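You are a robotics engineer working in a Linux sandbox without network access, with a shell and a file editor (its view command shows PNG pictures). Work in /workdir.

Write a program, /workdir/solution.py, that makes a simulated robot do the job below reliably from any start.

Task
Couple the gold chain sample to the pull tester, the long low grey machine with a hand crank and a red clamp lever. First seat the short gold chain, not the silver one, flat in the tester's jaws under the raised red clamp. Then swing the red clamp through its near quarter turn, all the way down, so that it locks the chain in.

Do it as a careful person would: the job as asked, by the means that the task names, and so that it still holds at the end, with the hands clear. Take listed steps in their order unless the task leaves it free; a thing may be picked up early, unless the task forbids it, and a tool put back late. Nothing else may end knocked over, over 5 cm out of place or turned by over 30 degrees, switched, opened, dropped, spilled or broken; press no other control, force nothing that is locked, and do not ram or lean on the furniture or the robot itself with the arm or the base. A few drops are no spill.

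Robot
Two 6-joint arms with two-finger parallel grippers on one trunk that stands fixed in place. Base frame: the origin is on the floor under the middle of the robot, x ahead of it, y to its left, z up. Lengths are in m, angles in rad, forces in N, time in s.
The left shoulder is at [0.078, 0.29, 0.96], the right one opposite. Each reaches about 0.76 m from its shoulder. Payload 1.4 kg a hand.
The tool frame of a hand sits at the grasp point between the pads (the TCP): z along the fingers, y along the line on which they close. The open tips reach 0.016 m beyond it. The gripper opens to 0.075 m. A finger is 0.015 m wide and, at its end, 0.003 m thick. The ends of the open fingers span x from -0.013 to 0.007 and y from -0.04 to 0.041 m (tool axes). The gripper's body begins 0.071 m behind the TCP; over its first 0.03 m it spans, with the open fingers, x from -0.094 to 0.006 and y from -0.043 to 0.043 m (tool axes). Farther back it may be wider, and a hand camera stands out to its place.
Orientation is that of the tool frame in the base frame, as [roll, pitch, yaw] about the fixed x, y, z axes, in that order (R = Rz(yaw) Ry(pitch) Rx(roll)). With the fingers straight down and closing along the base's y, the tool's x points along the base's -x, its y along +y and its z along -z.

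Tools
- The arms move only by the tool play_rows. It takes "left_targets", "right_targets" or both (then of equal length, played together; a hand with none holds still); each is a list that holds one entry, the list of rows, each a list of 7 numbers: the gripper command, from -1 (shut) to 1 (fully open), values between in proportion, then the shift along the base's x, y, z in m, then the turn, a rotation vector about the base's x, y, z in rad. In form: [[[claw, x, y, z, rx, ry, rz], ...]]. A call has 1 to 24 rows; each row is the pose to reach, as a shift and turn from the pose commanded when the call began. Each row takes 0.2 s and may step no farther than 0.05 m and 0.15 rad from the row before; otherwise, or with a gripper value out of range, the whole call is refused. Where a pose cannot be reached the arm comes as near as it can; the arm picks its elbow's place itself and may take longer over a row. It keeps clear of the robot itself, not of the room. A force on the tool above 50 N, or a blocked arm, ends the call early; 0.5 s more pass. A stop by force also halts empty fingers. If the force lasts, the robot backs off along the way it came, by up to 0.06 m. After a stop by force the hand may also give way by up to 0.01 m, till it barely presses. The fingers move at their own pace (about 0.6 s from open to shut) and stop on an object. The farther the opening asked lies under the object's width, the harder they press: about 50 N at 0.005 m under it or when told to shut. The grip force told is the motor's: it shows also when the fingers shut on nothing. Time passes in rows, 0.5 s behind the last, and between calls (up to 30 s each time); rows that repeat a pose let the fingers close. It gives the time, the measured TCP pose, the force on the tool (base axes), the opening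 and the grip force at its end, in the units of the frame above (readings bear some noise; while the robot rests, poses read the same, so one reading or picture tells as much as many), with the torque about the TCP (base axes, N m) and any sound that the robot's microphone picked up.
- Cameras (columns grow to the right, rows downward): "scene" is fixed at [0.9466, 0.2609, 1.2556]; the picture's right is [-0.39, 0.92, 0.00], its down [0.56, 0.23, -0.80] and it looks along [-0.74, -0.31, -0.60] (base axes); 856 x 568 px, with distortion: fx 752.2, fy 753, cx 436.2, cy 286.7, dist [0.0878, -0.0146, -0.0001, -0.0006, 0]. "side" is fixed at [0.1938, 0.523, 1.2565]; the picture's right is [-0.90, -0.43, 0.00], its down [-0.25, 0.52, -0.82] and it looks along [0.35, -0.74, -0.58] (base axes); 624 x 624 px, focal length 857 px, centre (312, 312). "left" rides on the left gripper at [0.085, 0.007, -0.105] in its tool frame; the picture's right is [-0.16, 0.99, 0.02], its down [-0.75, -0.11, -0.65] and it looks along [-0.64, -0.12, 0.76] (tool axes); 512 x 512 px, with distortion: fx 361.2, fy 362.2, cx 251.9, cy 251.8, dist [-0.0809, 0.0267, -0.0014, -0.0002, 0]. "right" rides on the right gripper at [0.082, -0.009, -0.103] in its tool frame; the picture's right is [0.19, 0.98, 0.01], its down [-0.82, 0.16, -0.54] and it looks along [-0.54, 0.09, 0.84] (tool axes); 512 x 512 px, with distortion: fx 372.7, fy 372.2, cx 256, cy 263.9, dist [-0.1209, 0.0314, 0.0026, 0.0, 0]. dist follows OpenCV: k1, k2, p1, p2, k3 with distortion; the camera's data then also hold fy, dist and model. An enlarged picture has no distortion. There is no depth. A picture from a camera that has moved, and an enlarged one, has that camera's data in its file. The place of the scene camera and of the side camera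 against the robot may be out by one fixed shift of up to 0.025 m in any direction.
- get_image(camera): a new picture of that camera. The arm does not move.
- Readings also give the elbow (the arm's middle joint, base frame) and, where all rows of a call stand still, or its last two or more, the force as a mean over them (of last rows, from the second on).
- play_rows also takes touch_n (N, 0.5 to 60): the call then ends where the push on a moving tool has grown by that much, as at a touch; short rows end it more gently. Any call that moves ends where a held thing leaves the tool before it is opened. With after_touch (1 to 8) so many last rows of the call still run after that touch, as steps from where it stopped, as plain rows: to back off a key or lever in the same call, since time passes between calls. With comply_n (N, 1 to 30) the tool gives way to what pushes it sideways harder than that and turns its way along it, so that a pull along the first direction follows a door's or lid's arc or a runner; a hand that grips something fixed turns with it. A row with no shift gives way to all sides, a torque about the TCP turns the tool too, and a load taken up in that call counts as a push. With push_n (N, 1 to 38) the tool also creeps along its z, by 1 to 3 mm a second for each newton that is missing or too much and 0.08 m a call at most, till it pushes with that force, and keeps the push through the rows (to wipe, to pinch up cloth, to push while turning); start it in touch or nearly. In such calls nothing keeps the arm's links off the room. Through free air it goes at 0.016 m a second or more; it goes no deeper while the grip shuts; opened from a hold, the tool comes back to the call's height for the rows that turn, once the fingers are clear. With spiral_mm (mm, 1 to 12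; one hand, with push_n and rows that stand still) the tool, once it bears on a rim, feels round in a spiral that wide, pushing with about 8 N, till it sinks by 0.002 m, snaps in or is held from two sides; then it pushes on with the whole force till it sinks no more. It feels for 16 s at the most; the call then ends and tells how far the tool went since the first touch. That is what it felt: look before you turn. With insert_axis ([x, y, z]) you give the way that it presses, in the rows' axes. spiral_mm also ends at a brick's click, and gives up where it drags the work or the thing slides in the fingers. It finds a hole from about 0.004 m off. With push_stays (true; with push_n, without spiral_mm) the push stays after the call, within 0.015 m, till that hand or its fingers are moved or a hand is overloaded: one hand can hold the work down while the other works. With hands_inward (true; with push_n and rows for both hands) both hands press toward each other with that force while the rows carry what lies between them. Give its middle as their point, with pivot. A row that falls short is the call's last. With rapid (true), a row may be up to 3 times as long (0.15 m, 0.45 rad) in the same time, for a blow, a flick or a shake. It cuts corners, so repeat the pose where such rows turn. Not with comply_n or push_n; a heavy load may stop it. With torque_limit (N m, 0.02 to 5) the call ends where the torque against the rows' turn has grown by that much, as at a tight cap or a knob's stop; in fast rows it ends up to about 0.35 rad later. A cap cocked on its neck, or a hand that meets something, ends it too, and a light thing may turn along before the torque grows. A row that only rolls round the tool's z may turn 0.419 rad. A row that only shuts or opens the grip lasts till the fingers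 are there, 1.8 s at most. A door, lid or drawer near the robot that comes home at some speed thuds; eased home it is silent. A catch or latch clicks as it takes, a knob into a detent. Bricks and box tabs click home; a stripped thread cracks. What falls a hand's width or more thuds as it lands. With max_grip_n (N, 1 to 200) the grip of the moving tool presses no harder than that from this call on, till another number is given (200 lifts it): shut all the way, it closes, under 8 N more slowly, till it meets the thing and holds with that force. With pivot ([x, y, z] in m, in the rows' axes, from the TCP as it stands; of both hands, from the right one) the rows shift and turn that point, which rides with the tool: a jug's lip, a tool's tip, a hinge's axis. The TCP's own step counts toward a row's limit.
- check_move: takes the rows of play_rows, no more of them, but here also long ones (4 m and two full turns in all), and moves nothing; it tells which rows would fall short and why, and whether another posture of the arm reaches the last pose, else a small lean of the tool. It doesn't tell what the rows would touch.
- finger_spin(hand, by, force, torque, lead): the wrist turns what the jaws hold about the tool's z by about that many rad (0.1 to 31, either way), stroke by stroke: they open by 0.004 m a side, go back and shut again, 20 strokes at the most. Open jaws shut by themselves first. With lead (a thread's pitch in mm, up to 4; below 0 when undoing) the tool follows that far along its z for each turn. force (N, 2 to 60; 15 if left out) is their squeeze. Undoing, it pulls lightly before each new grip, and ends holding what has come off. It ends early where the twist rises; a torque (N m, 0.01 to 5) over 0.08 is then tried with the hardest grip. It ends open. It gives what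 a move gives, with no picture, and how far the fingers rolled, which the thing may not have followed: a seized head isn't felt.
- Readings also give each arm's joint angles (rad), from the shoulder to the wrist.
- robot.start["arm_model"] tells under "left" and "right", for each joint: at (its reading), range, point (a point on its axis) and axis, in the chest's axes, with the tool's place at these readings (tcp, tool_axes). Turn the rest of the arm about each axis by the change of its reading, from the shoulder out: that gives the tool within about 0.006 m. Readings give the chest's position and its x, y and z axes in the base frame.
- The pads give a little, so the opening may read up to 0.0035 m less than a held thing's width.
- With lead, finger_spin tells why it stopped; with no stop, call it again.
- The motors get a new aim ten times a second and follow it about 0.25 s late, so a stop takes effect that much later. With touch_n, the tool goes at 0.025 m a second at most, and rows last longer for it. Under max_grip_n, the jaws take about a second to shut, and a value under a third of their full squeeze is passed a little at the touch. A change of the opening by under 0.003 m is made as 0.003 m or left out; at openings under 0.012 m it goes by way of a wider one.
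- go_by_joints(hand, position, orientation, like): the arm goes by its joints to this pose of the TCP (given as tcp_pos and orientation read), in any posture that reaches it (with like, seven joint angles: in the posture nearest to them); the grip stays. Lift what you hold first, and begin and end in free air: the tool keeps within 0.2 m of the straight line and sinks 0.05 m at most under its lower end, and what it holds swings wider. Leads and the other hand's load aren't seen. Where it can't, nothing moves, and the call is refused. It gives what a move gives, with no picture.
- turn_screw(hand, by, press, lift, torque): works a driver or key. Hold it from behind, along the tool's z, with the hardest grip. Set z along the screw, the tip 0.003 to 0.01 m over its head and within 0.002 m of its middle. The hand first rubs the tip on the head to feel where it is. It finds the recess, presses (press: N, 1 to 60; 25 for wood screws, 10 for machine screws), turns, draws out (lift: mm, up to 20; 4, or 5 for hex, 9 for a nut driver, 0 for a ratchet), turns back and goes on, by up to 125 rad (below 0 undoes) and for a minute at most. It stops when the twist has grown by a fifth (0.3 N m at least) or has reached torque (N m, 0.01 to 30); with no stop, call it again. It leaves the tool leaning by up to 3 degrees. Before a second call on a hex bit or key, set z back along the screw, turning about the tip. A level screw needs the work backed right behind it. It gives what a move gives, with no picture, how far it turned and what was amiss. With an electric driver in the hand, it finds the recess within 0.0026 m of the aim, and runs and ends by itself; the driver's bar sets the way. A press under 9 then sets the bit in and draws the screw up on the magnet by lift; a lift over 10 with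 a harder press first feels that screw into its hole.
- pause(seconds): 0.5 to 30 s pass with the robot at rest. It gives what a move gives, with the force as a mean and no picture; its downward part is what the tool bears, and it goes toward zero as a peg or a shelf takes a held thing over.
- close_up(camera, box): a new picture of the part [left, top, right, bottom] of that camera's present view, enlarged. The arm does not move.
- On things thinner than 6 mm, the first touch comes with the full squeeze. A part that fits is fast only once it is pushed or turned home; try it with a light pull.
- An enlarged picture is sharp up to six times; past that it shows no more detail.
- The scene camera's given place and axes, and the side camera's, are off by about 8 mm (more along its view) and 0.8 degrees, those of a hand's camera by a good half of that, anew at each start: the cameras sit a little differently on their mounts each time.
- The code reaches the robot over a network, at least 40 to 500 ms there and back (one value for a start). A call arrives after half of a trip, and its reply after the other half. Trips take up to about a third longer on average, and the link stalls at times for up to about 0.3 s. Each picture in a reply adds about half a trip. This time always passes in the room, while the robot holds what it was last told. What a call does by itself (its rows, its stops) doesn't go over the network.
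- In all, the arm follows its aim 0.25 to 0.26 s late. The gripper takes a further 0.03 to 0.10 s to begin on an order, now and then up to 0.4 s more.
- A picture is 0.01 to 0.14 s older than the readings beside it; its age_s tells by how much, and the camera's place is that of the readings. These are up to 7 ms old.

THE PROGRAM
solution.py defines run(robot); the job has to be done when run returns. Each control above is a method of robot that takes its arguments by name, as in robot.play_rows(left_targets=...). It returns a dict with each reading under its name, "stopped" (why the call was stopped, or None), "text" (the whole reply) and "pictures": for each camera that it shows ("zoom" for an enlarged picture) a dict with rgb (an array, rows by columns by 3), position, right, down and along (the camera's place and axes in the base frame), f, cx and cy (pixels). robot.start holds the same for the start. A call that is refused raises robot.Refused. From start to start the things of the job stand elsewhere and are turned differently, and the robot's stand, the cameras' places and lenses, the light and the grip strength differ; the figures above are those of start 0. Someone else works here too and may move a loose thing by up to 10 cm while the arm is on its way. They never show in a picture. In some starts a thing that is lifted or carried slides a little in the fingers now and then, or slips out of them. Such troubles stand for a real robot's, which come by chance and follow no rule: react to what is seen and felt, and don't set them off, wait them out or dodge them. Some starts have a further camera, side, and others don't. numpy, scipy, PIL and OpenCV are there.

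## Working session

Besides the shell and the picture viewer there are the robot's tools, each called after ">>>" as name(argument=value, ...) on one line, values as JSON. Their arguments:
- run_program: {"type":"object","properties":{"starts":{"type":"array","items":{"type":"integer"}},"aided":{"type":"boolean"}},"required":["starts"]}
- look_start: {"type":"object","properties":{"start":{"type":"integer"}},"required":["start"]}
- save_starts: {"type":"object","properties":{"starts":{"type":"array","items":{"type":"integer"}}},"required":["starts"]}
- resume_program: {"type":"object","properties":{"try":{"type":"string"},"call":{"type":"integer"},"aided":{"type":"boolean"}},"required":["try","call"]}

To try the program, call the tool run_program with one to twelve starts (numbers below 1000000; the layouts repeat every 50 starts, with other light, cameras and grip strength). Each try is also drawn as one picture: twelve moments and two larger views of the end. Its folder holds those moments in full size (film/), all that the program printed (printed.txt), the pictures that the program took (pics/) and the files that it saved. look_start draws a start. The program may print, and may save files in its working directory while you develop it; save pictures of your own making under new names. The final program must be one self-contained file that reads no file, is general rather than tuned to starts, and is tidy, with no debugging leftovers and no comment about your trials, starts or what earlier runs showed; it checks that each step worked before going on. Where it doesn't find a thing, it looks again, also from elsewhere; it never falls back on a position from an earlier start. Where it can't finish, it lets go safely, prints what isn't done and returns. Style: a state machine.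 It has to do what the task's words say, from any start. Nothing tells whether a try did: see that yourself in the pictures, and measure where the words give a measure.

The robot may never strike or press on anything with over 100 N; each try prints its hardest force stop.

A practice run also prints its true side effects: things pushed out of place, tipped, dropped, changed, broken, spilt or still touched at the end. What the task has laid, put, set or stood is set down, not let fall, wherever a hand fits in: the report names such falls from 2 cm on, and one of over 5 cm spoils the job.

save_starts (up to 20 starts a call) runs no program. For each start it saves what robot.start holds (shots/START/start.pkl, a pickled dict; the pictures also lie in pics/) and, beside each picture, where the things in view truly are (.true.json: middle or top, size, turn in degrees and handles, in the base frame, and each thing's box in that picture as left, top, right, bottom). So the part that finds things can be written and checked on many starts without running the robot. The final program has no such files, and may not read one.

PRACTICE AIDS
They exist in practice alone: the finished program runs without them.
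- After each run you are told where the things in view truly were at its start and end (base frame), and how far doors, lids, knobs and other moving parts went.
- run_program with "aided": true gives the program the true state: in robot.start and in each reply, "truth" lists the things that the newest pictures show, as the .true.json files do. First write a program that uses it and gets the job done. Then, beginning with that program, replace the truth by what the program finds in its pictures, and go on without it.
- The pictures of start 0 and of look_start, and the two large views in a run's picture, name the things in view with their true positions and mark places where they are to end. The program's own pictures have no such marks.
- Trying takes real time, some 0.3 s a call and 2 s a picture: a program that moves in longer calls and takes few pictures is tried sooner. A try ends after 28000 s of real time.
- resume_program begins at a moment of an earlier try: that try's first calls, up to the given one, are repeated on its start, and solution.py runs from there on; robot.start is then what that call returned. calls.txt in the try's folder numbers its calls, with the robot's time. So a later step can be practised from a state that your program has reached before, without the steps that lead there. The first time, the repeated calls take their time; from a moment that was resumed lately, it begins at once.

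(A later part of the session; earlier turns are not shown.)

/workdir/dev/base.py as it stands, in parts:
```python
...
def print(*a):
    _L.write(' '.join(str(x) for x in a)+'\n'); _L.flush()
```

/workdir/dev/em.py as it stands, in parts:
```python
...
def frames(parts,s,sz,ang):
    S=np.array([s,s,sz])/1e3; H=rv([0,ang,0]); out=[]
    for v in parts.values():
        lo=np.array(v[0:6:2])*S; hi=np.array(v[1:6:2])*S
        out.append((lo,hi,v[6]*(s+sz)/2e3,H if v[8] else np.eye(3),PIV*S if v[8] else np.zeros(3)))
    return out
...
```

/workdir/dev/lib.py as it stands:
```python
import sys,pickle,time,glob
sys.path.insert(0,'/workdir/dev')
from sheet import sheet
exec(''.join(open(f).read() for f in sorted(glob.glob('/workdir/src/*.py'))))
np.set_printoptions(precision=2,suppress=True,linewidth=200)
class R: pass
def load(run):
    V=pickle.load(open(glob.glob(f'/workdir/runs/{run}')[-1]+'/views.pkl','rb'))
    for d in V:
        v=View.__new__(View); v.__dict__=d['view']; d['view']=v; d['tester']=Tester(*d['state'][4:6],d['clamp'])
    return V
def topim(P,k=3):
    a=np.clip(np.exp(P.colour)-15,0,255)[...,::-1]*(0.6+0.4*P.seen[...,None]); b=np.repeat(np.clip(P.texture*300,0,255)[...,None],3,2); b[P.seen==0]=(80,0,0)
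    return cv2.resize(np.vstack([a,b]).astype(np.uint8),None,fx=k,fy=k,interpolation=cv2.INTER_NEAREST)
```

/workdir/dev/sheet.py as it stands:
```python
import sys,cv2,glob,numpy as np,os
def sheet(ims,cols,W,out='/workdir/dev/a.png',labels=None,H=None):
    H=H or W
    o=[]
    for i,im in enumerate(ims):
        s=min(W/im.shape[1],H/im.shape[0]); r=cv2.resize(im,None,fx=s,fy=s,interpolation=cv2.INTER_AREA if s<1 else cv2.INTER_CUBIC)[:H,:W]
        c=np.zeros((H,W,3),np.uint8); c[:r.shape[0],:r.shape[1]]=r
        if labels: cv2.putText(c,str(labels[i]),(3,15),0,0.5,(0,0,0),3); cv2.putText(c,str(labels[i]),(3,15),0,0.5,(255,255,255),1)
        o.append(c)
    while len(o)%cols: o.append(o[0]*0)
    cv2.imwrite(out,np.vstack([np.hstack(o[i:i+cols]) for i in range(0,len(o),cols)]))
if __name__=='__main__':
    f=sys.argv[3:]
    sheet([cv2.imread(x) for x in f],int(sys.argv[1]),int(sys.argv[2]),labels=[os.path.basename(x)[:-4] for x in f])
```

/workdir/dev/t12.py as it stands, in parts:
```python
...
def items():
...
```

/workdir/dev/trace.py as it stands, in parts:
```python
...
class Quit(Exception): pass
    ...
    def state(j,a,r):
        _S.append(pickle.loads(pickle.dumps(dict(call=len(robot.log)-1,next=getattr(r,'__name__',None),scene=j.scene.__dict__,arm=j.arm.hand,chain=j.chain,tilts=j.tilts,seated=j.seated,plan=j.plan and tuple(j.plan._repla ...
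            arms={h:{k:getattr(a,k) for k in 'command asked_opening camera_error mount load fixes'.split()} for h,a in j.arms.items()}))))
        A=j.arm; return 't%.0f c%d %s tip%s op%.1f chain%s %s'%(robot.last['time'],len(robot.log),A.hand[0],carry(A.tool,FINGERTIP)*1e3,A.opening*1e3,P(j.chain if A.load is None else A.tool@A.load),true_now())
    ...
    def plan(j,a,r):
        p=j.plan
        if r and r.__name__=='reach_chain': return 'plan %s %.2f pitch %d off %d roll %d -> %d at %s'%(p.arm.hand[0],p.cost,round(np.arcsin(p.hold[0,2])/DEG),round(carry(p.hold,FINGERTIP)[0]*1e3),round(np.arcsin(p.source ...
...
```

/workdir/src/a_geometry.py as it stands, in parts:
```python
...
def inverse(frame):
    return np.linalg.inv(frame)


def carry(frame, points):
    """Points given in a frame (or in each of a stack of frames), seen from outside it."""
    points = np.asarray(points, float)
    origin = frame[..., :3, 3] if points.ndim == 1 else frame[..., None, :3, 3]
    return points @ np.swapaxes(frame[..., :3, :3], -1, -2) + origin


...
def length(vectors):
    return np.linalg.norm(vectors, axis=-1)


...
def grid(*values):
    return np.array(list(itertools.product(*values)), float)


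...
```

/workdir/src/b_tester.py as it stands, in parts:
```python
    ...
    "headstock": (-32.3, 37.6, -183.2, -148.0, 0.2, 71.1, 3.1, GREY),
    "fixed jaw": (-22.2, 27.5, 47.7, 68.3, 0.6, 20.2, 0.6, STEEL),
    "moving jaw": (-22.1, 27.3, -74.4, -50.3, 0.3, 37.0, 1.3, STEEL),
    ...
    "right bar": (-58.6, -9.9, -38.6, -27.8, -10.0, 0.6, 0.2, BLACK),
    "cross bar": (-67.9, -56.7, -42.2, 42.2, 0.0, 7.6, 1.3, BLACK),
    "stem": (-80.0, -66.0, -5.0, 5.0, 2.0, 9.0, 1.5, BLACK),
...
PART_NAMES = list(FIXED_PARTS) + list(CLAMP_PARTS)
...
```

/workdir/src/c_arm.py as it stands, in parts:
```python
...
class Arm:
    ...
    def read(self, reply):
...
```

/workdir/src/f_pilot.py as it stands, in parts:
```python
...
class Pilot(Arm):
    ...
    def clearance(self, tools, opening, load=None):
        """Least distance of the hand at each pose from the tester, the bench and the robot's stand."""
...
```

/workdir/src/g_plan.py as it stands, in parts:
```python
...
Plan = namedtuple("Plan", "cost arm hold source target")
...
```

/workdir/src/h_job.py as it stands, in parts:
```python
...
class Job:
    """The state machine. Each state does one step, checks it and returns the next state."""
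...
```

View /workdir/dev/a.png

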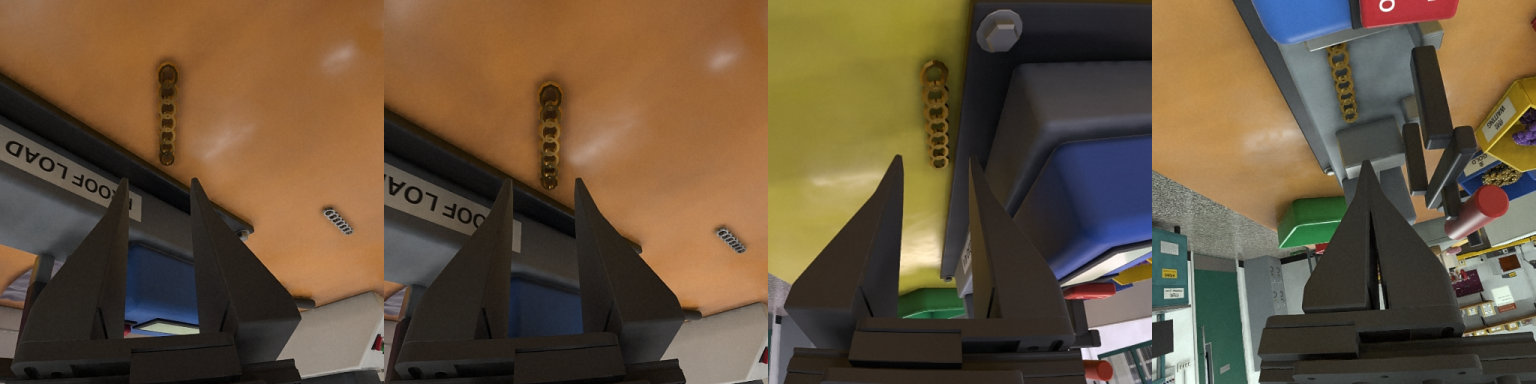

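```bash
cd /workdir/dev && cat >> lib.py <<'E'
def restore(run,call):
    L=pickle.load(open(f'/workdir/runs/{run}/log.pkl','rb')); r=R(); r.start=L[0][2]; job=Job(r)
    S=[s for s in pickle.load(open(f'/workdir/runs/{run}/states.pkl','rb')) if s['call']<=call][-1]
    job.scene.__dict__.update(S['scene']); job.arm=job.arms[S['arm']]; job.chain,job.tilts,job.seated=S['chain'],S['tilts'],S['seated']
    if S['plan']: job.plan=Plan(*S['plan']); job.plan=job.plan._replace(arm=job.arms[job.plan.arm])
    while 'left_tcp_pos' not in L[call][2]: call-=1
    for h,a in job.arms.items(): a.__dict__.update(S['arms'][h]); a.read(L[call][2])
    return job,L
E
python - <<'E'
from lib import *
job,L=restore('016_start5',24); A=job.arm; te=job.scene.tester
print(job.scene.state[:6],A.tool, A.clearance(A.tool,.018),A.clearance(job.plan.source@job.plan.hold,.032))
for n in ('gauge','switch','fixed jaw','bed','handle','cross bar'):
    i=PART_NAMES.index(n); c=grid(*zip(te.low[i],te.high[i])); p=carry(inverse(A.tool),carry(te.frames[i],c))*1e3
    print(n,p[np.argsort(length(p-[-60,0,-60]))[:2]].round(0))
ims=[cv2.imread(f) for f in sorted(glob.glob('/workdir/runs/016_start5/film/*'))]; print(sorted(glob.glob('/workdir/runs/016_start5/film/*')))
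E
```

```text
[ 0.61 -0.09  0.78 -0.03  0.97  1.03] [[-0.72 -0.67  0.19 -0.09]
 [-0.65  0.74  0.17  0.04]
 [-0.26 -0.   -0.97 -0.02]
 [ 0.    0.    0.    1.  ]] 0.008576098346425266 0.0061901130851691345
gauge [[-81. -20. -50.]
 [-70. -20.  -6.]]
switch [[-109.  -36.  -45.]
 [-112.  -36.  -54.]]
fixed jaw [[-81. -29. -23.]
 [-68. -43. -27.]]
bed [[-139.   65.   13.]
 [-128.   66.   53.]]
handle [[-113.  -92.  -88.]
 [-114.  -91. -101.]]
cross bar [[-112.  -80.  -66.]
 [-113.  -79.  -77.]]
['/workdir/runs/016_start5/film/00_0s.png', '/workdir/runs/016_start5/film/01_13s.png', '/workdir/runs/016_start5/film/02_20s.png', '/workdir/runs/016_start5/film/03_34s.png', '/workdir/runs/016_start5/film/04_45s.png', '/workdir/runs/016_start5/film/05_57s.png', '/workdir/runs/016_start5/film/06_63s.png', '/workdir/runs/016_start5/film/07_75s.png', '/workdir/runs/016_start5/film/08_88s.png', '/workdir/runs/016_start5/film/09_99s.png', '/workdir/runs/016_start5/film/10_106s.png', '/workdir/runs/016_start5/film/11_114s.png']
```

View /workdir/runs/016_start5/film.png

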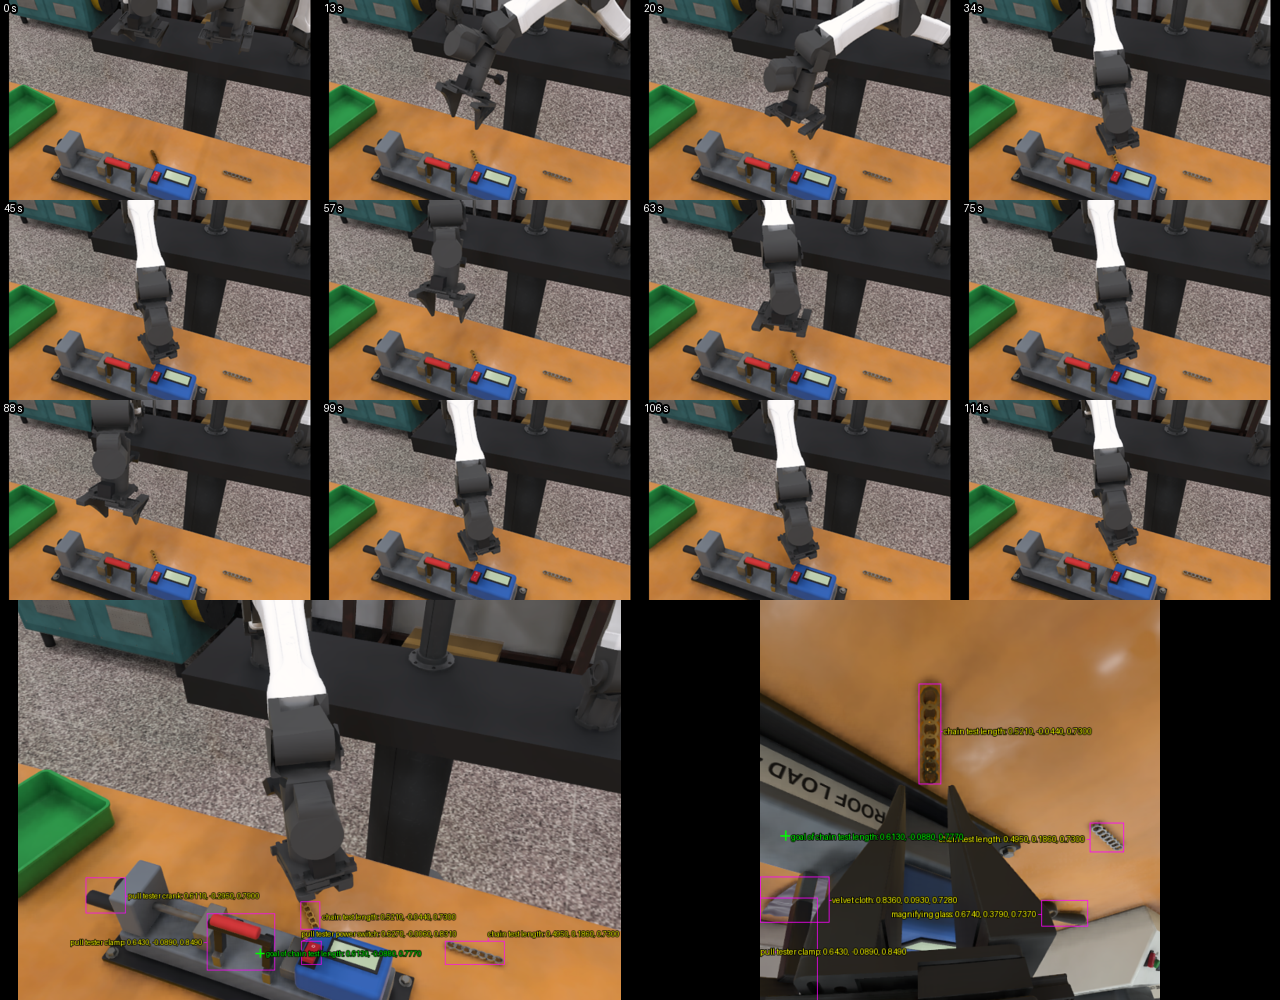

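```bash
cd /workdir && ls && ls dev src && wc -l src/*.py && cat src/a_geometry.py src/b_tester.py
```

```text
__pycache__
dev
pics
runs
shots
solution.py
src
start0
dev:
V.pkl
V2.pkl
a.png
b.png
base.py
d.sh
e1.py
e2.py
e3.py
e4.py
e5.py
e6.py
ed.py
em.py
lg.py
lib.py
m_left.png
m_scene.png
m_side.png
mk.sh
mont.py
parts.pkl
r.py
rec.py
res.pkl
s.sh
sheet.py
summ.py
t1.py
t10.py
t11.py
t12.py
t13.py
t14.py
t15.py
t16.py
t2.py
t3.py
t4.py
t5.py
t6.py
t7.py
t8.py
t9.py
tips.pkl
tr.py
trace.py
vis0.py

src:
a_geometry.py
b_tester.py
c_arm.py
d_scene.py
e_chain.py
f_pilot.py
g_plan.py
h_job.py
  113 src/a_geometry.py
  191 src/b_tester.py
  204 src/c_arm.py
  138 src/d_scene.py
  143 src/e_chain.py
  136 src/f_pilot.py
  107 src/g_plan.py
  297 src/h_job.py
 1329 total
"""Seat the gold chain in the pull tester's jaws and swing the red clamp down on it.

The job is a state machine (class Job). All planning is done in the tester's frame: the origin
is the middle of the seat, x points away from the robot, y along the machine toward its gauge,
z up. Every picture is registered on a box model of the tester, which also calibrates the arms.
"""
import contextlib
import itertools
from collections import Counter, namedtuple

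import cv2
import numpy as np
from scipy.spatial.transform import Rotation

MM = 0.001
DEG = np.pi / 180
X, Y, Z = np.eye(3)


# ---------------------------------------------------------------------------- poses and cameras

def pose(shift=(0, 0, 0), turn=(0, 0, 0)):
    """4 x 4 pose (or a stack of them) from a shift and a rotation vector."""
    shift, turn = np.broadcast_arrays(np.asarray(shift, float), np.asarray(turn, float))
    out = np.zeros(shift.shape[:-1] + (4, 4))
    out[..., :3, :3] = Rotation.from_rotvec(turn.copy()).as_matrix()
    out[..., :3, 3] = shift
    out[..., 3, 3] = 1
    return out


def turned(axis, angle):
    return pose(turn=np.multiply.outer(angle, axis))


def turn_of(frame):
    return Rotation.from_matrix(frame[..., :3, :3]).as_rotvec()


def inverse(frame):
    return np.linalg.inv(frame)


def carry(frame, points):
    """Points given in a frame (or in each of a stack of frames), seen from outside it."""
    points = np.asarray(points, float)
    origin = frame[..., :3, 3] if points.ndim == 1 else frame[..., None, :3, 3]
    return points @ np.swapaxes(frame[..., :3, :3], -1, -2) + origin


def difference(goal, start):
    """Shift and turn, in the outer axes, that lead from one pose to another."""
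    return np.concatenate([goal[..., :3, 3] - start[..., :3, 3], turn_of(goal @ inverse(start))], -1)


def advanced(start, step):
    """The pose that a shift and turn, in the outer axes, lead to."""
    out = pose(turn=step[..., 3:]) @ start
    out[..., :3, 3] = start[..., :3, 3] + step[..., :3]
    return out


def length(vectors):
    return np.linalg.norm(vectors, axis=-1)


def unit(vectors):
    return vectors / np.maximum(length(vectors), 1e-12)[..., None]


def grid(*values):
    return np.array(list(itertools.product(*values)), float)


def sample(image, pixels, border=cv2.BORDER_REPLICATE):
    """Values of a picture at a two-dimensional array of pixel positions."""
    return cv2.remap(image, np.clip(pixels, -9999, 9999).astype(np.float32), None,
                     cv2.INTER_LINEAR, borderMode=border)


def log_colour(rgb):
    return np.log(np.asarray(rgb, np.float32) + 15)


class View:
    """One picture with its lens."""

    def __init__(self, picture):
        self.rgb = np.ascontiguousarray(picture["rgb"], np.uint8)
        self.focal = np.array([picture["f"], picture.get("fy", picture["f"])], float)
        self.centre = np.array([picture["cx"], picture["cy"]]) - 0.5
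        self.dist = np.array(picture.get("dist", np.zeros(5)), float)
        axes = np.array([picture["right"], picture["down"], picture["along"]], float).T
        self.told = pose(picture["position"], turn_of(axes))  # base frame, as reported
        self.pose = None                                      # tester frame, once registered
        self.clear = np.ones(self.rgb.shape[:2], np.float32)  # 0 where the fingers are
        self.arm = None                                       # the arm that the camera rides on
        self.locked = False                                   # whether the tester's model fitted

    def project(self, points, frame=None):
        """Pixels of points, for the camera at the given pose (by default its registered one)."""
        local = carry(inverse(self.pose if frame is None else frame), points)
        depth = np.maximum(local[..., 2], 1e-4)
        x, y = local[..., 0] / depth, local[..., 1] / depth
        k1, k2, p1, p2 = self.dist[:4]
        r2 = np.minimum(x * x + y * y, 2.0)
        gain = 1 + r2 * (k1 + r2 * k2) + 2 * np.clip(p1 * y + p2 * x, -0.1, 0.1)
        return np.stack([x * gain + p2 * r2, y * gain + p1 * r2], -1) * self.focal + self.centre

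    def shows(self, pixels):
        return sample(self.clear, pixels, cv2.BORDER_CONSTANT) > 0.99


# ---------------------------------------------------------------------------- the tester's shape

BLACK, GREY, STEEL = (40, 40, 40), (105, 110, 115), (120, 116, 110)
BLUE, WHITE, RED, BENCH = (35, 80, 160), (190, 195, 175), (190, 45, 50), (190, 145, 40)

# Rounded boxes in mm at scale 1: x range, y range, z range, radius of the edges, colour.
FIXED_PARTS = {
    "plate": (-56.8, 62.2, -210.2, 210.2, -48.6, -40.6, 0.8, BLACK),
    "bed": (-37.4, 42.6, -185.7, 185.7, -40.3, 0.2, 3.3, GREY),
    "gauge": (-32.6, 37.9, 70.4, 180.6, 0.8, 45.7, 9.2, BLUE),
    "headstock": (-32.3, 37.6, -183.2, -148.0, 0.2, 71.1, 3.1, GREY),
    "fixed jaw": (-22.2, 27.5, 47.7, 68.3, 0.6, 20.2, 0.6, STEEL),
    "moving jaw": (-22.1, 27.3, -74.4, -50.3, 0.3, 37.0, 1.3, STEEL),
    "left post": (30.5, 42.5, 29.8, 40.4, -0.5, 23.4, 2.2, STEEL),
    "right post": (30.5, 42.5, -40.4, -29.8, -0.5, 23.4, 2.2, STEEL),
    "label": (-38.1, -38.0, -70.4, 70.4, -31.7, -8.9, 0.0, WHITE),
    "display": (-16.6, 5.8, 105.2, 165.7, 47.9, 48.0, 0.0, WHITE),
    "bezel": (-20.0, 9.4, 101.6, 169.2, 45.9, 47.5, 0.0, BLACK),
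    "switch plate": (-4.2, 29.5, 74.5, 96.2, 46.1, 47.0, 0.0, BLACK),
    "switch": (0.0, 26.0, 78.0, 92.0, 48.2, 57.0, 2.0, RED),
    "spindle": (-2.5, 7.5, -148.0, -74.4, 24.0, 34.0, 4.9, STEEL),
    "crank": (-10.0, 16.0, -252.0, -183.2, -14.0, 61.0, 6.0, BLACK),
    "left bolt": (-53.0, -37.0, 190.0, 206.0, -40.6, -33.0, 3.0, STEEL),
    "right bolt": (-53.0, -37.0, -206.0, -190.0, -40.6, -33.0, 3.0, STEEL),
}
# The clamp's parts, measured from its hinge with the clamp shut.
CLAMP_PARTS = {
    "left bar": (-58.6, -9.9, 27.8, 38.6, -10.0, 0.6, 0.2, BLACK),
    "right bar": (-58.6, -9.9, -38.6, -27.8, -10.0, 0.6, 0.2, BLACK),
    "cross bar": (-67.9, -56.7, -42.2, 42.2, 0.0, 7.6, 1.3, BLACK),
    "stem": (-80.0, -66.0, -5.0, 5.0, 2.0, 9.0, 1.5, BLACK),
    "handle": (-91.0, -77.6, -30.0, 30.0, 7.2, 20.6, 6.7, RED),
}
ROUGH_PARTS = ("switch", "spindle", "crank", "left bolt", "right bolt", "stem")  # edges unused
PART_NAMES = list(FIXED_PARTS) + list(CLAMP_PARTS)
HINGE = np.array([37.1, 0.0, 16.1]) * MM
HANDLE = np.array([-84.3, 0.0, 13.9]) * MM
HANDLE_LENGTH = 60 * MM
CLAMP_RAISED = 80 * DEG
CHAIN_SIZE = np.array([82.0, 13.0, 6.0]) * MM
LINK_PITCH, LINK_RADIUS = 11.3 * MM, 5.2 * MM


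class Tester:
    """The tester's boxes at a horizontal scale, a vertical scale and an angle of the clamp."""

    def __init__(self, wide, tall, clamp):
        parts = list(FIXED_PARTS.values()) + list(CLAMP_PARTS.values())
        sizes = np.array([part[:7] for part in parts]) * MM
        self.scale = np.array([wide, wide, tall])
        self.low, self.high = sizes[:, 0:6:2] * self.scale, sizes[:, 1:6:2] * self.scale
        self.radius = sizes[:, 6] * (wide + tall) / 2
        self.colours = log_colour([part[7] for part in parts] + [BENCH])
        self.frames = np.array([np.eye(4)] * len(FIXED_PARTS) + [self.hinge(clamp)] * len(CLAMP_PARTS))
        self.bench = self.low[PART_NAMES.index("plate"), 2]
        self.ledge = self.high[PART_NAMES.index("plate"), 2]
        self.chain = CHAIN_SIZE * self.scale

    def hinge(self, angle):
        return pose(HINGE * self.scale) @ turned(Y, angle)

    def handle(self, angle):
        return carry(self.hinge(angle), HANDLE * self.scale)

    def clamp_angle(self, handle):
        """The clamp's angle with its handle at a point."""
        now, shut = handle - HINGE * self.scale, HANDLE * self.scale
        return np.arctan2(now[2], -now[0]) - np.arctan2(shut[2], -shut[0])

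    def level(self, point):
        """Height of the bench, the base plate or the bed, whichever lies under a point."""
        under = ((self.low[:2] < point) & (point < self.high[:2]))[:, :2].all(1)
        return self.high[:2, 2][under].max(initial=self.bench)

    def cast(self, eye, points):
        """For each part and point: how far (1 = at the point) the line of sight gets into it."""
        turns = self.frames[:, :3, :3]
        start = (eye - self.frames[:, None, :3, 3]) @ turns
        way = (points - eye) @ turns
        way[np.abs(way) < 1e-9] = 1e-9
        trim = 0.15 * self.radius[:, None]
        a = ((self.low + trim)[:, None] - start) / way
        b = ((self.high - trim)[:, None] - start) / way
        enter, leave = np.minimum(a, b).max(-1), np.maximum(a, b).min(-1)
        return np.where((enter <= leave) & (enter > 0), enter, np.inf)

    def distance(self, points):
        """Distance of points from the nearest part or the bench; negative inside."""
        nearest = points[..., 2] - self.bench
        fixed, swung = (np.moveaxis(carry(inverse(self.frames[i]), points), -1, 0).copy() for i in (0, -1))
        for i, (low, high) in enumerate(zip(self.low, self.high)):
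            out = [np.maximum(a - along, along - b)
                   for a, b, along in zip(low, high, fixed if i < len(FIXED_PARTS) else swung)]
            outside = np.sqrt(sum(np.maximum(side, 0) ** 2 for side in out))
            nearest = np.minimum(nearest, outside + np.minimum(np.max(out, 0), 0))
        return nearest

    def outline(self, view):
        """Samples of the parts' visible outlines, as a dict of arrays; None if there are few."""
        eye = view.pose[:3, 3]
        used = [i for i, name in enumerate(PART_NAMES) if name not in ROUGH_PARTS]
        part, axis, first, second = grid(used, range(3), (-1, 1), (-1, 1)).astype(int).T
        along = np.eye(3)[axis]
        side = np.roll(along, 1, 1) * first[:, None] + np.roll(along, 2, 1) * second[:, None]
        half = (self.high - self.low)[part] / 2 - self.radius[part, None]
        middle = (self.high + self.low)[part] / 2 + side * half
        sight = middle - carry(inverse(self.frames), eye)[part]
        outward = unit(np.cross(along, sight))
        outward *= np.sign((outward * side).sum(1))[:, None]
        span = 2 * (half * along).sum(1)
        count = np.clip(span * view.focal[0] / length(sight) / 7, 2, 40).astype(int)
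        count *= (outward * side >= 0).all(1) & (span > 6 * MM)

        edge = np.repeat(np.arange(len(count)), count)
        share = np.concatenate([(np.arange(n) + 0.5) / n - 0.5 for n in count if n])
        part = part[edge]
        local = (middle[edge] + outward[edge] * self.radius[part, None]
                 + along[edge] * (span[edge] * share)[:, None])
        turns, origins = self.frames[part, :3, :3], self.frames[part, :3, 3]
        along, outward, points, heights = (np.einsum("nij,nj->ni", turns, v)
                                           for v in (along[edge], outward[edge], local, local * Z))
        points, heights = points + origins, heights + origins * Z

        depth = np.maximum((points - eye) @ view.pose[:3, 2], 1e-3)
        step = np.maximum(1.5 * depth / view.focal[0], 0.6 * MM + 0.3 * self.radius[part])
        step = step[:, None] * outward
        inside, outside = self.cast(eye, points - step), self.cast(eye, points + step)
        own = (part, np.arange(len(part)))
        inside[own], outside[own] = np.minimum(inside[own], 1), np.inf
        behind = np.where(np.isfinite(outside.min(0)), outside.argmin(0), -1)
        pixels = view.project(points)
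        seen = ((depth > 0.03) & view.shows(pixels[None])[0] & (inside.argmin(0) == part)
                & (outside.min(0) > 1 - 12 * MM / depth))
        if seen.sum() < 10:
            return None
        normals = unit(view.project(points + along * 1e-4) - pixels)[:, ::-1] * [1, -1]
        normals *= np.sign(((view.project(points + step) - pixels) * normals).sum(1))[:, None]
        found = dict(part=part, pixels=pixels, normals=normals,
                     per_wide=(points - heights) / self.scale[0], per_tall=heights / self.scale[2],
                     contrast=self.colours[behind] - self.colours[part])
        return {name: values[seen] for name, values in found.items()}


def find_edges(view, outline, reach):
    """For each outline sample: how far along its normal the picture's edge lies, and a weight."""
    image = cv2.GaussianBlur(log_colour(view.rgb), (0, 0), max(0.7, reach / 12))
    pixels, normals, contrast = outline["pixels"], outline["normals"], outline["contrast"]
    stride = 0.5 if reach < 5 else 1.0
    steps = np.arange(-reach - 2 * stride, reach + 2.1 * stride, stride)
    line = pixels[:, None] + steps[:, None] * normals[:, None]
    tangents = (normals[:, ::-1] * [1, -1])[:, None]
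    profile = np.mean([sample(image, line + k * tangents) for k in (-2, 0, 2)], 0)
    slope = np.gradient(profile, stride, axis=1)
    signed = length(contrast) > 0.5
    score = np.where(signed[:, None], (slope * unit(contrast)[:, None]).sum(2), length(slope))
    before, here, after = score[:, :-2], score[:, 1:-1], score[:, 2:]
    peaks = here * ((here >= before) & (here > after)) * np.exp(-0.5 * (steps[1:-1] / reach) ** 2)
    peaks *= view.shows(line[:, 1:-1])
    best = (np.arange(len(peaks)), peaks.argmax(1))
    curve = np.minimum(before[best] - 2 * here[best] + after[best], -1e-6)
    offset = steps[1:-1][best[1]] + stride * np.clip((before[best] - after[best]) / (2 * curve), -1, 1)
    weight = np.clip(peaks[best] / 0.15, 0, 1) * (peaks[best] > 0.03) * np.where(signed, 1, 0.5)
    return offset, weight


def edges_met(view, outline):
    """Which outline samples lie on an edge of the picture."""
    offset, weight = find_edges(view, outline, 3)
    return (weight > 0) & (np.abs(offset) < 1.3)


def gauge_sightings(view):
    """Pixel and apparent size of each blue blob that frames a pale display."""
    hsv = cv2.cvtColor(cv2.GaussianBlur(view.rgb, (0, 0), 0.8), cv2.COLOR_RGB2HSV)
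    blue = cv2.inRange(hsv, (98, 100, 30), (124, 255, 255))
    blue = cv2.morphologyEx(blue, cv2.MORPH_OPEN, np.ones((2, 2), np.uint8))
    found = []
    for contour in cv2.findContours(blue, cv2.RETR_EXTERNAL, cv2.CHAIN_APPROX_SIMPLE)[0]:
        if cv2.contourArea(contour) < 150:
            continue
        hull = cv2.fillConvexPoly(np.zeros_like(blue), cv2.convexHull(contour), 1) > 0
        green = view.rgb[..., 1]
        pale = hull & (hsv[..., 1] < 90) & (green > 1.5 * np.median(green[hull & (blue > 0)]))
        count, _, stats, centres = cv2.connectedComponentsWithStats(pale.astype(np.uint8))
        if count > 1:
            largest = 1 + stats[1:, cv2.CC_STAT_AREA].argmax()
            if 0.03 < stats[largest, cv2.CC_STAT_AREA] / hull.sum() < 0.3:
                found.append((centres[largest], np.sqrt(hull.sum())))
    return sorted(found, key=lambda sighting: -sighting[1])[:3]
```

```bash
cd /workdir && cat src/c_arm.py src/d_scene.py
```

```text
# ---------------------------------------------------------------------------- the arms

FULL_OPENING = 75 * MM
FINGERTIP = np.array([1.0, 0.0, 16.0]) * MM  # tool frame, midway between the tips
DOWNWARD = turned(Y, np.pi)
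MOVING_JOINTS = [0, 1, 3, 4, 5, 6]
JOINT_STIFFNESS = np.array([80, 80, 80, 10, 10, 10])  # N m / rad, roughly
# A finger in the tool frame, in mm: z, its thickness there, and x of its slanted edge.
FINGER = np.array([(-58, 24.0, -88), (-50, 24.0, -70), (-30, 15.6, -45), (-20, 11.2, -35),
                   (-10, 7.5, -26), (0, 5.7, -17.5), (13, 3.3, -6), (16, 2.0, -3)]) * MM
FINGER_BACK = 6 * MM  # x of its straight edge


def tilted(angle):
    """The fingers pointing down and, by this angle, ahead."""
    return turned(Y, -angle) @ DOWNWARD


def finger_section(z):
    return np.interp(z, FINGER[:, 0], FINGER[:, 1]), np.interp(z, FINGER[:, 0], FINGER[:, 2])


def both_fingers(points, opening):
    """Points of one finger, measured from its pad, placed on each of the two."""
    points = np.asarray(points) + Y * opening / 2
    return np.array([points, points * [1, -1, 1]])


def hand_spheres(opening):
    """Centres and radii of spheres that cover the hand, all but the ends of its fingers."""
    finger = []
    for z in np.arange(-58, 3, 12) * MM:
        thick, slant = finger_section(z)
        finger += [(x, thick - 2 * MM, z) for x in np.linspace(slant, FINGER_BACK, 4)]
    groups = [(both_fingers(finger, opening).reshape(-1, 3), 2),
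              (grid(np.linspace(-86, -2, 6), (-38, 0, 38), (-76, -92)) * MM, 9),
              (grid([-42], [0], (-120, -150)) * MM, 36),
              (grid([-42], [0], (-190, -240)) * MM, 55),
              (grid((20, 45, 70), [0], [-120]) * MM, 12),
              (grid([93], [0], [-117]) * MM, 27)]
    return (np.concatenate([centres for centres, _ in groups]),
            np.concatenate([np.full(len(centres), radius * MM) for centres, radius in groups]))


class Arm:
    """One arm as its motors know it: kinematics, readings, rows and the camera on its hand."""

    def __init__(self, robot, hand):
        self.robot, self.hand = robot, hand
        self.side = 1 if hand == "left" else -1
        model = robot.start["arm_model"][hand]
        chest = np.array(robot.start["chest position"])
        self.home_joints = np.array(model["at"])[MOVING_JOINTS]
        self.limits = np.array(model["range"])[MOVING_JOINTS].T
        self.points = np.array(model["point"])[MOVING_JOINTS] + chest
        self.axes = unit(np.array(model["axis"])[MOVING_JOINTS])
        self.home = pose(model["tcp"] + chest, turn_of(np.array(model["tool_axes"]).T))
        self.clicks = 0
        self.read(robot.start)
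        self.command, self.command_known = self.pose.copy(), True
        self.asked_opening = self.opening
        self.finger_views = []
        self.camera_error = np.zeros(3)
        self.view = self.mount = None

    def read(self, reply):
        turn = Rotation.from_euler("xyz", reply[self.hand + "_orientation"]).as_rotvec()
        self.pose = pose(reply[self.hand + "_tcp_pos"], turn)
        self.joints = np.array(reply[self.hand + "_joint angles"])[MOVING_JOINTS]
        self.opening = reply[self.hand + "_opening"]
        self.force = np.array(reply[self.hand + "_force"])
        self.clicks += any(line.startswith("heard") and "click" in line
                           for line in reply.get("text", "").splitlines())

    def forward(self, joints):
        """Tool pose at the given joint angles."""
        out = np.eye(4)
        for i, (point, axis) in enumerate(zip(self.points, self.axes)):
            out = out @ pose(point) @ turned(axis, joints[..., i] - self.home_joints[i]) @ pose(-point)
        return out @ self.home

    def solve(self, tool):
        """Joint angles (elbow up) of tool poses, and whether the arm is long enough for them."""
        base, shoulder, elbow, wrist, _, roll = self.points
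        roll_axis = self.axes[5]
        knuckle = roll + roll_axis * ((self.points[4] - roll) @ roll_axis)
        upper, fore, link = length(np.diff([shoulder, elbow, wrist, knuckle], axis=0))

        def angles(frame):
            way = carry(frame @ inverse(self.home), knuckle) - base
            heading = np.arctan2(way[..., 1], way[..., 0])
            local = (turned(Z, -heading) @ frame @ DOWNWARD)[..., :3, :3]
            pitch = np.arctan2(local[..., 0, 2], local[..., 2, 2])
            sway = -np.arcsin(np.clip(local[..., 1, 2], -1, 1))
            spin = np.arctan2(local[..., 1, 0], local[..., 1, 1])
            out = length(way[..., :2]) - length((shoulder - base)[:2]) + link * np.sin(pitch)
            up = way[..., 2] - (shoulder - base)[2] + link * np.cos(pitch)
            cosine = (out ** 2 + up ** 2 - upper ** 2 - fore ** 2) / (2 * upper * fore)
            bend = np.arccos(np.clip(cosine, -1, 1))
            lean = np.arctan2(out, up) - np.arctan2(fore * np.sin(bend), upper + fore * np.cos(bend))
            return np.stack([heading, lean, bend, pitch - lean - bend, sway, spin], -1)

        ahead = np.cross(self.axes[3], wrist - knuckle)
        signs = np.sign([self.axes[0, 2], 1, 1, 1, self.axes[4] @ ahead, -roll_axis @ self.home[:3, 2]])
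        wanted = angles(tool)
        return self.home_joints + signs * (wanted - angles(self.home)), wanted[..., 2]

    def strain(self, joints, push):
        """How far the soft joints must be commanded past a posture for the tool to push so."""
        levers = (self.forward(joints + 1e-4 * np.eye(6)) - self.forward(joints))[:, :3, 3] / 1e-4
        return levers @ push / JOINT_STIFFNESS

    def allows(self, joints, bend, spare):
        """Whether postures keep so many rad from the joints' ends and from a straight elbow."""
        within = (joints > self.limits[0] + spare) & (joints < self.limits[1] - spare)
        return within.all(-1) & (bend > 0.15 + 3 * spare)

    def play(self, poses, opening=None, **options):
        """Command these tool poses, one a row. False if the arm was stopped or fell short."""
        if opening is not None:
            self.asked_opening = opening
        claw = float(np.clip(2 * self.asked_opening / FULL_OPENING - 1, -1, 1))
        for first in range(0, len(poses), 20):
            batch = np.array(poses[first:first + 20])
            rows = [[claw] + row for row in difference(batch, self.command).tolist()]
            reply = self.robot.play_rows(**{self.hand + "_targets": [rows]}, **options)
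            self.read(reply)
            if reply["stopped"] or "out of reach" in reply["text"]:
                self.command, self.command_known = self.pose.copy(), False
                return False
            self.command = batch[-1]
        return True

    def renew_command(self):
        """Rows count from the commanded pose, which a stop leaves in doubt: in free air, set it anew."""
        if self.command_known:
            return
        self.command = self.pose.copy()
        with contextlib.suppress(self.robot.Refused):
            self.read(self.robot.go_by_joints(
                hand=self.hand, position=self.command[:3, 3].tolist(), like=np.insert(self.joints, 2, 0).tolist(),
                orientation=Rotation.from_matrix(self.command[:3, :3]).as_euler("xyz").tolist()))
            self.command_known = True

    def sweep(self, postures, stride, opening=None, **options):
        """Go through these postures, in rows of even length."""
        joints = np.vstack([self.solve(self.command)[0], postures])
        poses = self.forward(joints)
        steps = difference(poses[1:], poses[:-1])
        way = np.r_[0, np.maximum(length(steps[:, :3]) / stride, length(steps[:, 3:]) / 0.1).cumsum()]
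        marks = np.linspace(0, way[-1], int(way[-1]) + 2)[1:]
        rows = np.stack([np.interp(marks, way, joint) for joint in joints.T], 1)
        return self.play(self.forward(rows), opening, **options)

    def swing(self, goal, stride=0.04, **options):
        """Go to a pose in the base frame, all joints turning evenly."""
        return self.sweep(np.linspace(*self.solve(np.array([self.command, goal]))[0], 20), stride, **options)

    def set_fingers(self, opening, **options):
        if opening != self.asked_opening:
            self.play([self.command] * 3, opening, **options)

    def adopt(self, picture):
        """A view of this hand's camera, with the camera placed by the fingers that it sees."""
        view = View(picture)
        view.arm = self
        told = inverse(self.pose) @ view.told
        if self.opening > 0.03 and len(self.finger_views) < 6:
            self.finger_views.append((view, told, self.opening))
            self.locate_camera()
        self.view, self.mount = view, pose(self.camera_error) @ told
        finger = [(x, y, z) for z, thick, slant in FINGER for y in (0, thick) for x in (FINGER_BACK, slant)]
        body = grid((-90, 8), (-55, 55), (-58, -95)) * MM
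        for points in [*both_fingers(finger, self.opening), body]:
            corners = view.project(points, self.mount).round().astype(np.int32)
            cv2.fillConvexPoly(view.clear, cv2.convexHull(corners), 0)
        view.clear = cv2.erode(view.clear, np.ones((7, 7), np.uint8))
        return view

    def locate_camera(self):
        """Find the shift of the camera that lays the fingers' outline on their edges."""
        heights = np.linspace(-28, 13, 12) * MM
        thick, slant = finger_section(heights)
        outer = np.c_[np.full(12, FINGER_BACK), thick, heights]
        inner = np.c_[slant, np.zeros(12), heights][7:]
        end = grid([5.5], (0.6, 1.1, 1.6), [16]) * MM
        outward = np.array([Y] * len(outer) + [-Y] * len(inner) + [Z] * len(end))
        edge = np.concatenate([outer, inner, end])
        shift = np.zeros(3)
        for stride, count in ((1.5 * MM, 11), (0.5 * MM, 4), (0.15 * MM, 4)):
            shifts = shift + grid(*[np.arange(-count, count + 1) * stride] * 3)
            score = 0
            for view, told, opening in self.finger_views:
                image = cv2.GaussianBlur(log_colour(view.rgb.max(2)), (0, 0), max(0.7, stride / MM))
                out, inside = (
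                    sample(image, view.project(
                        both_fingers(edge + sign * max(stride, 0.5 * MM) * outward, opening)
                        .reshape(-1, 3) - shifts[:, None], told))
                    for sign in (1, -1))
                score = score + np.tanh(1.5 * (out - inside)).sum(1)
            shift = shifts[score.argmax()]
        self.camera_error = shift


# ---------------------------------------------------------------------------- registration

class Scene:
    """Kalman filter over the tester's place and size and the errors of the arms' readings."""

    # State: the tester's position, heading and two scales; for each arm six joint offsets and
    # an offset of the hand; and the slack that only the newest picture's camera has.
    ARM = {"left": slice(6, 18), "right": slice(18, 30)}
    SLACK = slice(30, 36)
    TESTER_SPREAD = [0.3, 0.3, 0.3, 10 * DEG, 0.07, 0.08]
    ARM_SPREAD = [0.7 * DEG] * 3 + [2 * DEG, 2 * DEG, 3 * DEG] + [2.5 * MM] * 3 + [0.7 * DEG] * 3
    HAND_SLACK = [1.5 * MM] * 3 + [0.35 * DEG] * 3
    FIXED_SLACK = [20 * MM] * 3 + [1 * DEG] * 3

    def __init__(self):
        self.state = np.zeros(36)
        self.state[4:6] = 1
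        self.cover = np.diag(np.square(self.TESTER_SPREAD + 2 * self.ARM_SPREAD + self.HAND_SLACK))
        self.cover[4, 5] = self.cover[5, 4] = 0.7 * self.TESTER_SPREAD[4] * self.TESTER_SPREAD[5]
        self.slack = {hand: np.zeros(6) for hand in self.ARM}
        self.clamp = CLAMP_RAISED
        self.found = False

    @property
    def tester(self):
        return Tester(*self.state[4:6], self.clamp)

    def frame(self, state=None):
        """The tester's frame in the base frame."""
        state = self.state if state is None else state
        return pose(state[..., :3]) @ turned(Z, state[..., 3])

    def hand(self, arm, state=None):
        """Where the tool truly is, in the tester's frame."""
        slack = self.slack[arm.hand] if state is None else state[..., self.SLACK]
        state = self.state if state is None else state
        errors = state[..., self.ARM[arm.hand]]
        bent = arm.forward(arm.joints + errors[..., :6]) @ inverse(arm.forward(arm.joints))
        offset = errors[..., 6:] + slack
        return inverse(self.frame(state)) @ bent @ arm.pose @ pose(offset[..., :3], offset[..., 3:])

    def joints(self, arm, tool, spare=0.06):
        """Joint readings that truly put the tool at these poses, and whether they can be had."""
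        errors = self.state[self.ARM[arm.hand]]
        offset = errors[6:] + self.slack[arm.hand]
        joints, bend = arm.solve(self.frame() @ tool @ inverse(pose(offset[:3], offset[3:])))
        return joints - errors[:6], arm.allows(joints - errors[:6], bend, spare)

    def camera(self, view, state):
        if view.arm:
            return self.hand(view.arm, state) @ view.arm.mount
        slack = state[..., self.SLACK]
        return inverse(self.frame(state)) @ view.told @ pose(slack[..., :3], slack[..., 3:])

    def fit(self, view, prior, guess, reach):
        """Pull the model onto a view's edges: share and number of edges met, state, covariance."""
        prior, state = np.r_[prior[:30], np.zeros(6)], np.r_[guess[:30], np.zeros(6)]
        cover = np.zeros((36, 36))
        cover[:30, :30] = self.cover[:30, :30]
        cover[30:, 30:] = np.diag(np.square(self.HAND_SLACK if view.arm else self.FIXED_SLACK))
        information = known = inverse(cover)
        for radius in [r for r in (45, 30, 20, 14, 9, 6, 4, 3, 3) if r <= reach] + [0]:
            view.pose = self.camera(view, state)
            outline = Tester(*state[4:6], self.clamp).outline(view)
            if outline is None or np.abs(state[4:6] - 1).max() > 0.3:
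                return 0.0, 0, prior, cover
            if not radius:
                met = edges_met(view, outline)
                return met.mean(), met.sum(), state, inverse(information)
            offset, weight = find_edges(view, outline, radius)
            for softness in (2, 3, 5):
                trials = state + np.vstack([np.zeros(36), 1e-5 * np.eye(36)])
                points = (trials[:, 4, None, None] * outline["per_wide"]
                          + trials[:, 5, None, None] * outline["per_tall"])
                moved = view.project(points, self.camera(view, trials)) - outline["pixels"]
                misses = (moved * outline["normals"]).sum(2) - offset
                slopes = (misses[1:] - misses[0]) / 1e-5
                spread = max(1.0, radius / softness)
                trust = weight / (1 + (misses[0] / spread) ** 2) ** 2 / (2.5 * spread) ** 2
                information = known + (slopes * trust) @ slopes.T
                state -= np.linalg.solve(information,
                                         slopes @ (trust * misses[0]) + known @ (state - prior))

    def accept(self, view, fits, least_share, least_count):
        """Take over the best of some fits, if it is good enough, and place the view by it."""
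        share, count, state, cover = max(fits, key=lambda fit: fit[0] * fit[1])
        view.locked = share >= least_share and count >= least_count
        if view.locked:
            self.state, self.cover = state, cover
        else:
            self.state[self.SLACK] = 0
        if view.arm:
            self.slack[view.arm.hand] = self.state[self.SLACK].copy()
        view.pose = self.camera(view, self.state)
        return view.locked

    def place(self, view):
        self.found |= self.register(view) if self.found else self.discover(view)

    def register(self, view):
        """Place a view against the tester, whose place is roughly known."""
        doubt = np.sqrt(self.cover[4, 4])  # a larger tester farther off looks the same
        sizes = (0, -0.6, 0.6, -1.2, 1.2, -1.8, 1.8) if doubt > 0.03 else [0]
        fits = []
        for reach, size in grid((14, 30, 45, 6), sizes):
            fits.append(self.fit(view, self.state, self.state + size * self.cover[4] / doubt, reach))
            if fits[-1][0] > 0.8:
                break
        return self.accept(view, fits, 0.6, 50)

    def discover(self, view):
        """Look for the tester in a view with no idea of its place, beginning at its blue gauge."""
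        fits = []
        for pixel, size in gauge_sightings(view):
            sight = np.r_[(pixel - view.centre) / view.focal, 1] * view.focal[0] / size
            for heading, gauge_size in grid(np.array([0, -9, 9, -20, 20]) * DEG, (0.096, 0.085, 0.108)):
                guess = self.state.copy()
                display = carry(turned(Z, heading), np.reshape(FIXED_PARTS["display"][:6], (3, 2)).mean(1) * MM)
                guess[:4] = [*(carry(view.told, sight * gauge_size) - display), heading]
                fits.append(self.fit(view, guess, guess, max(14, 0.4 * size)))
                if fits[-1][0] > 0.75 and fits[-1][1] > 150:
                    return self.accept(view, fits[-1:], 0.75, 150)
        return bool(fits) and self.accept(view, fits, 0.65, 120)

    def read_clamp(self, view):
        """Find the clamp's angle in a registered view. False if it does not show."""
        def agreement(angle):
            outline = Tester(*self.state[4:6], angle).outline(view)
            if outline is None:
                return 0
            met = edges_met(view, outline)[outline["part"] >= len(FIXED_PARTS)]
            return met.sum() / (len(met) + 10)

        angle = max(np.arange(0, 91, 1.5) * DEG, key=agreement)
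        if not view.locked or agreement(angle) < 0.45:
            return False
        self.clamp = angle
        return True
```

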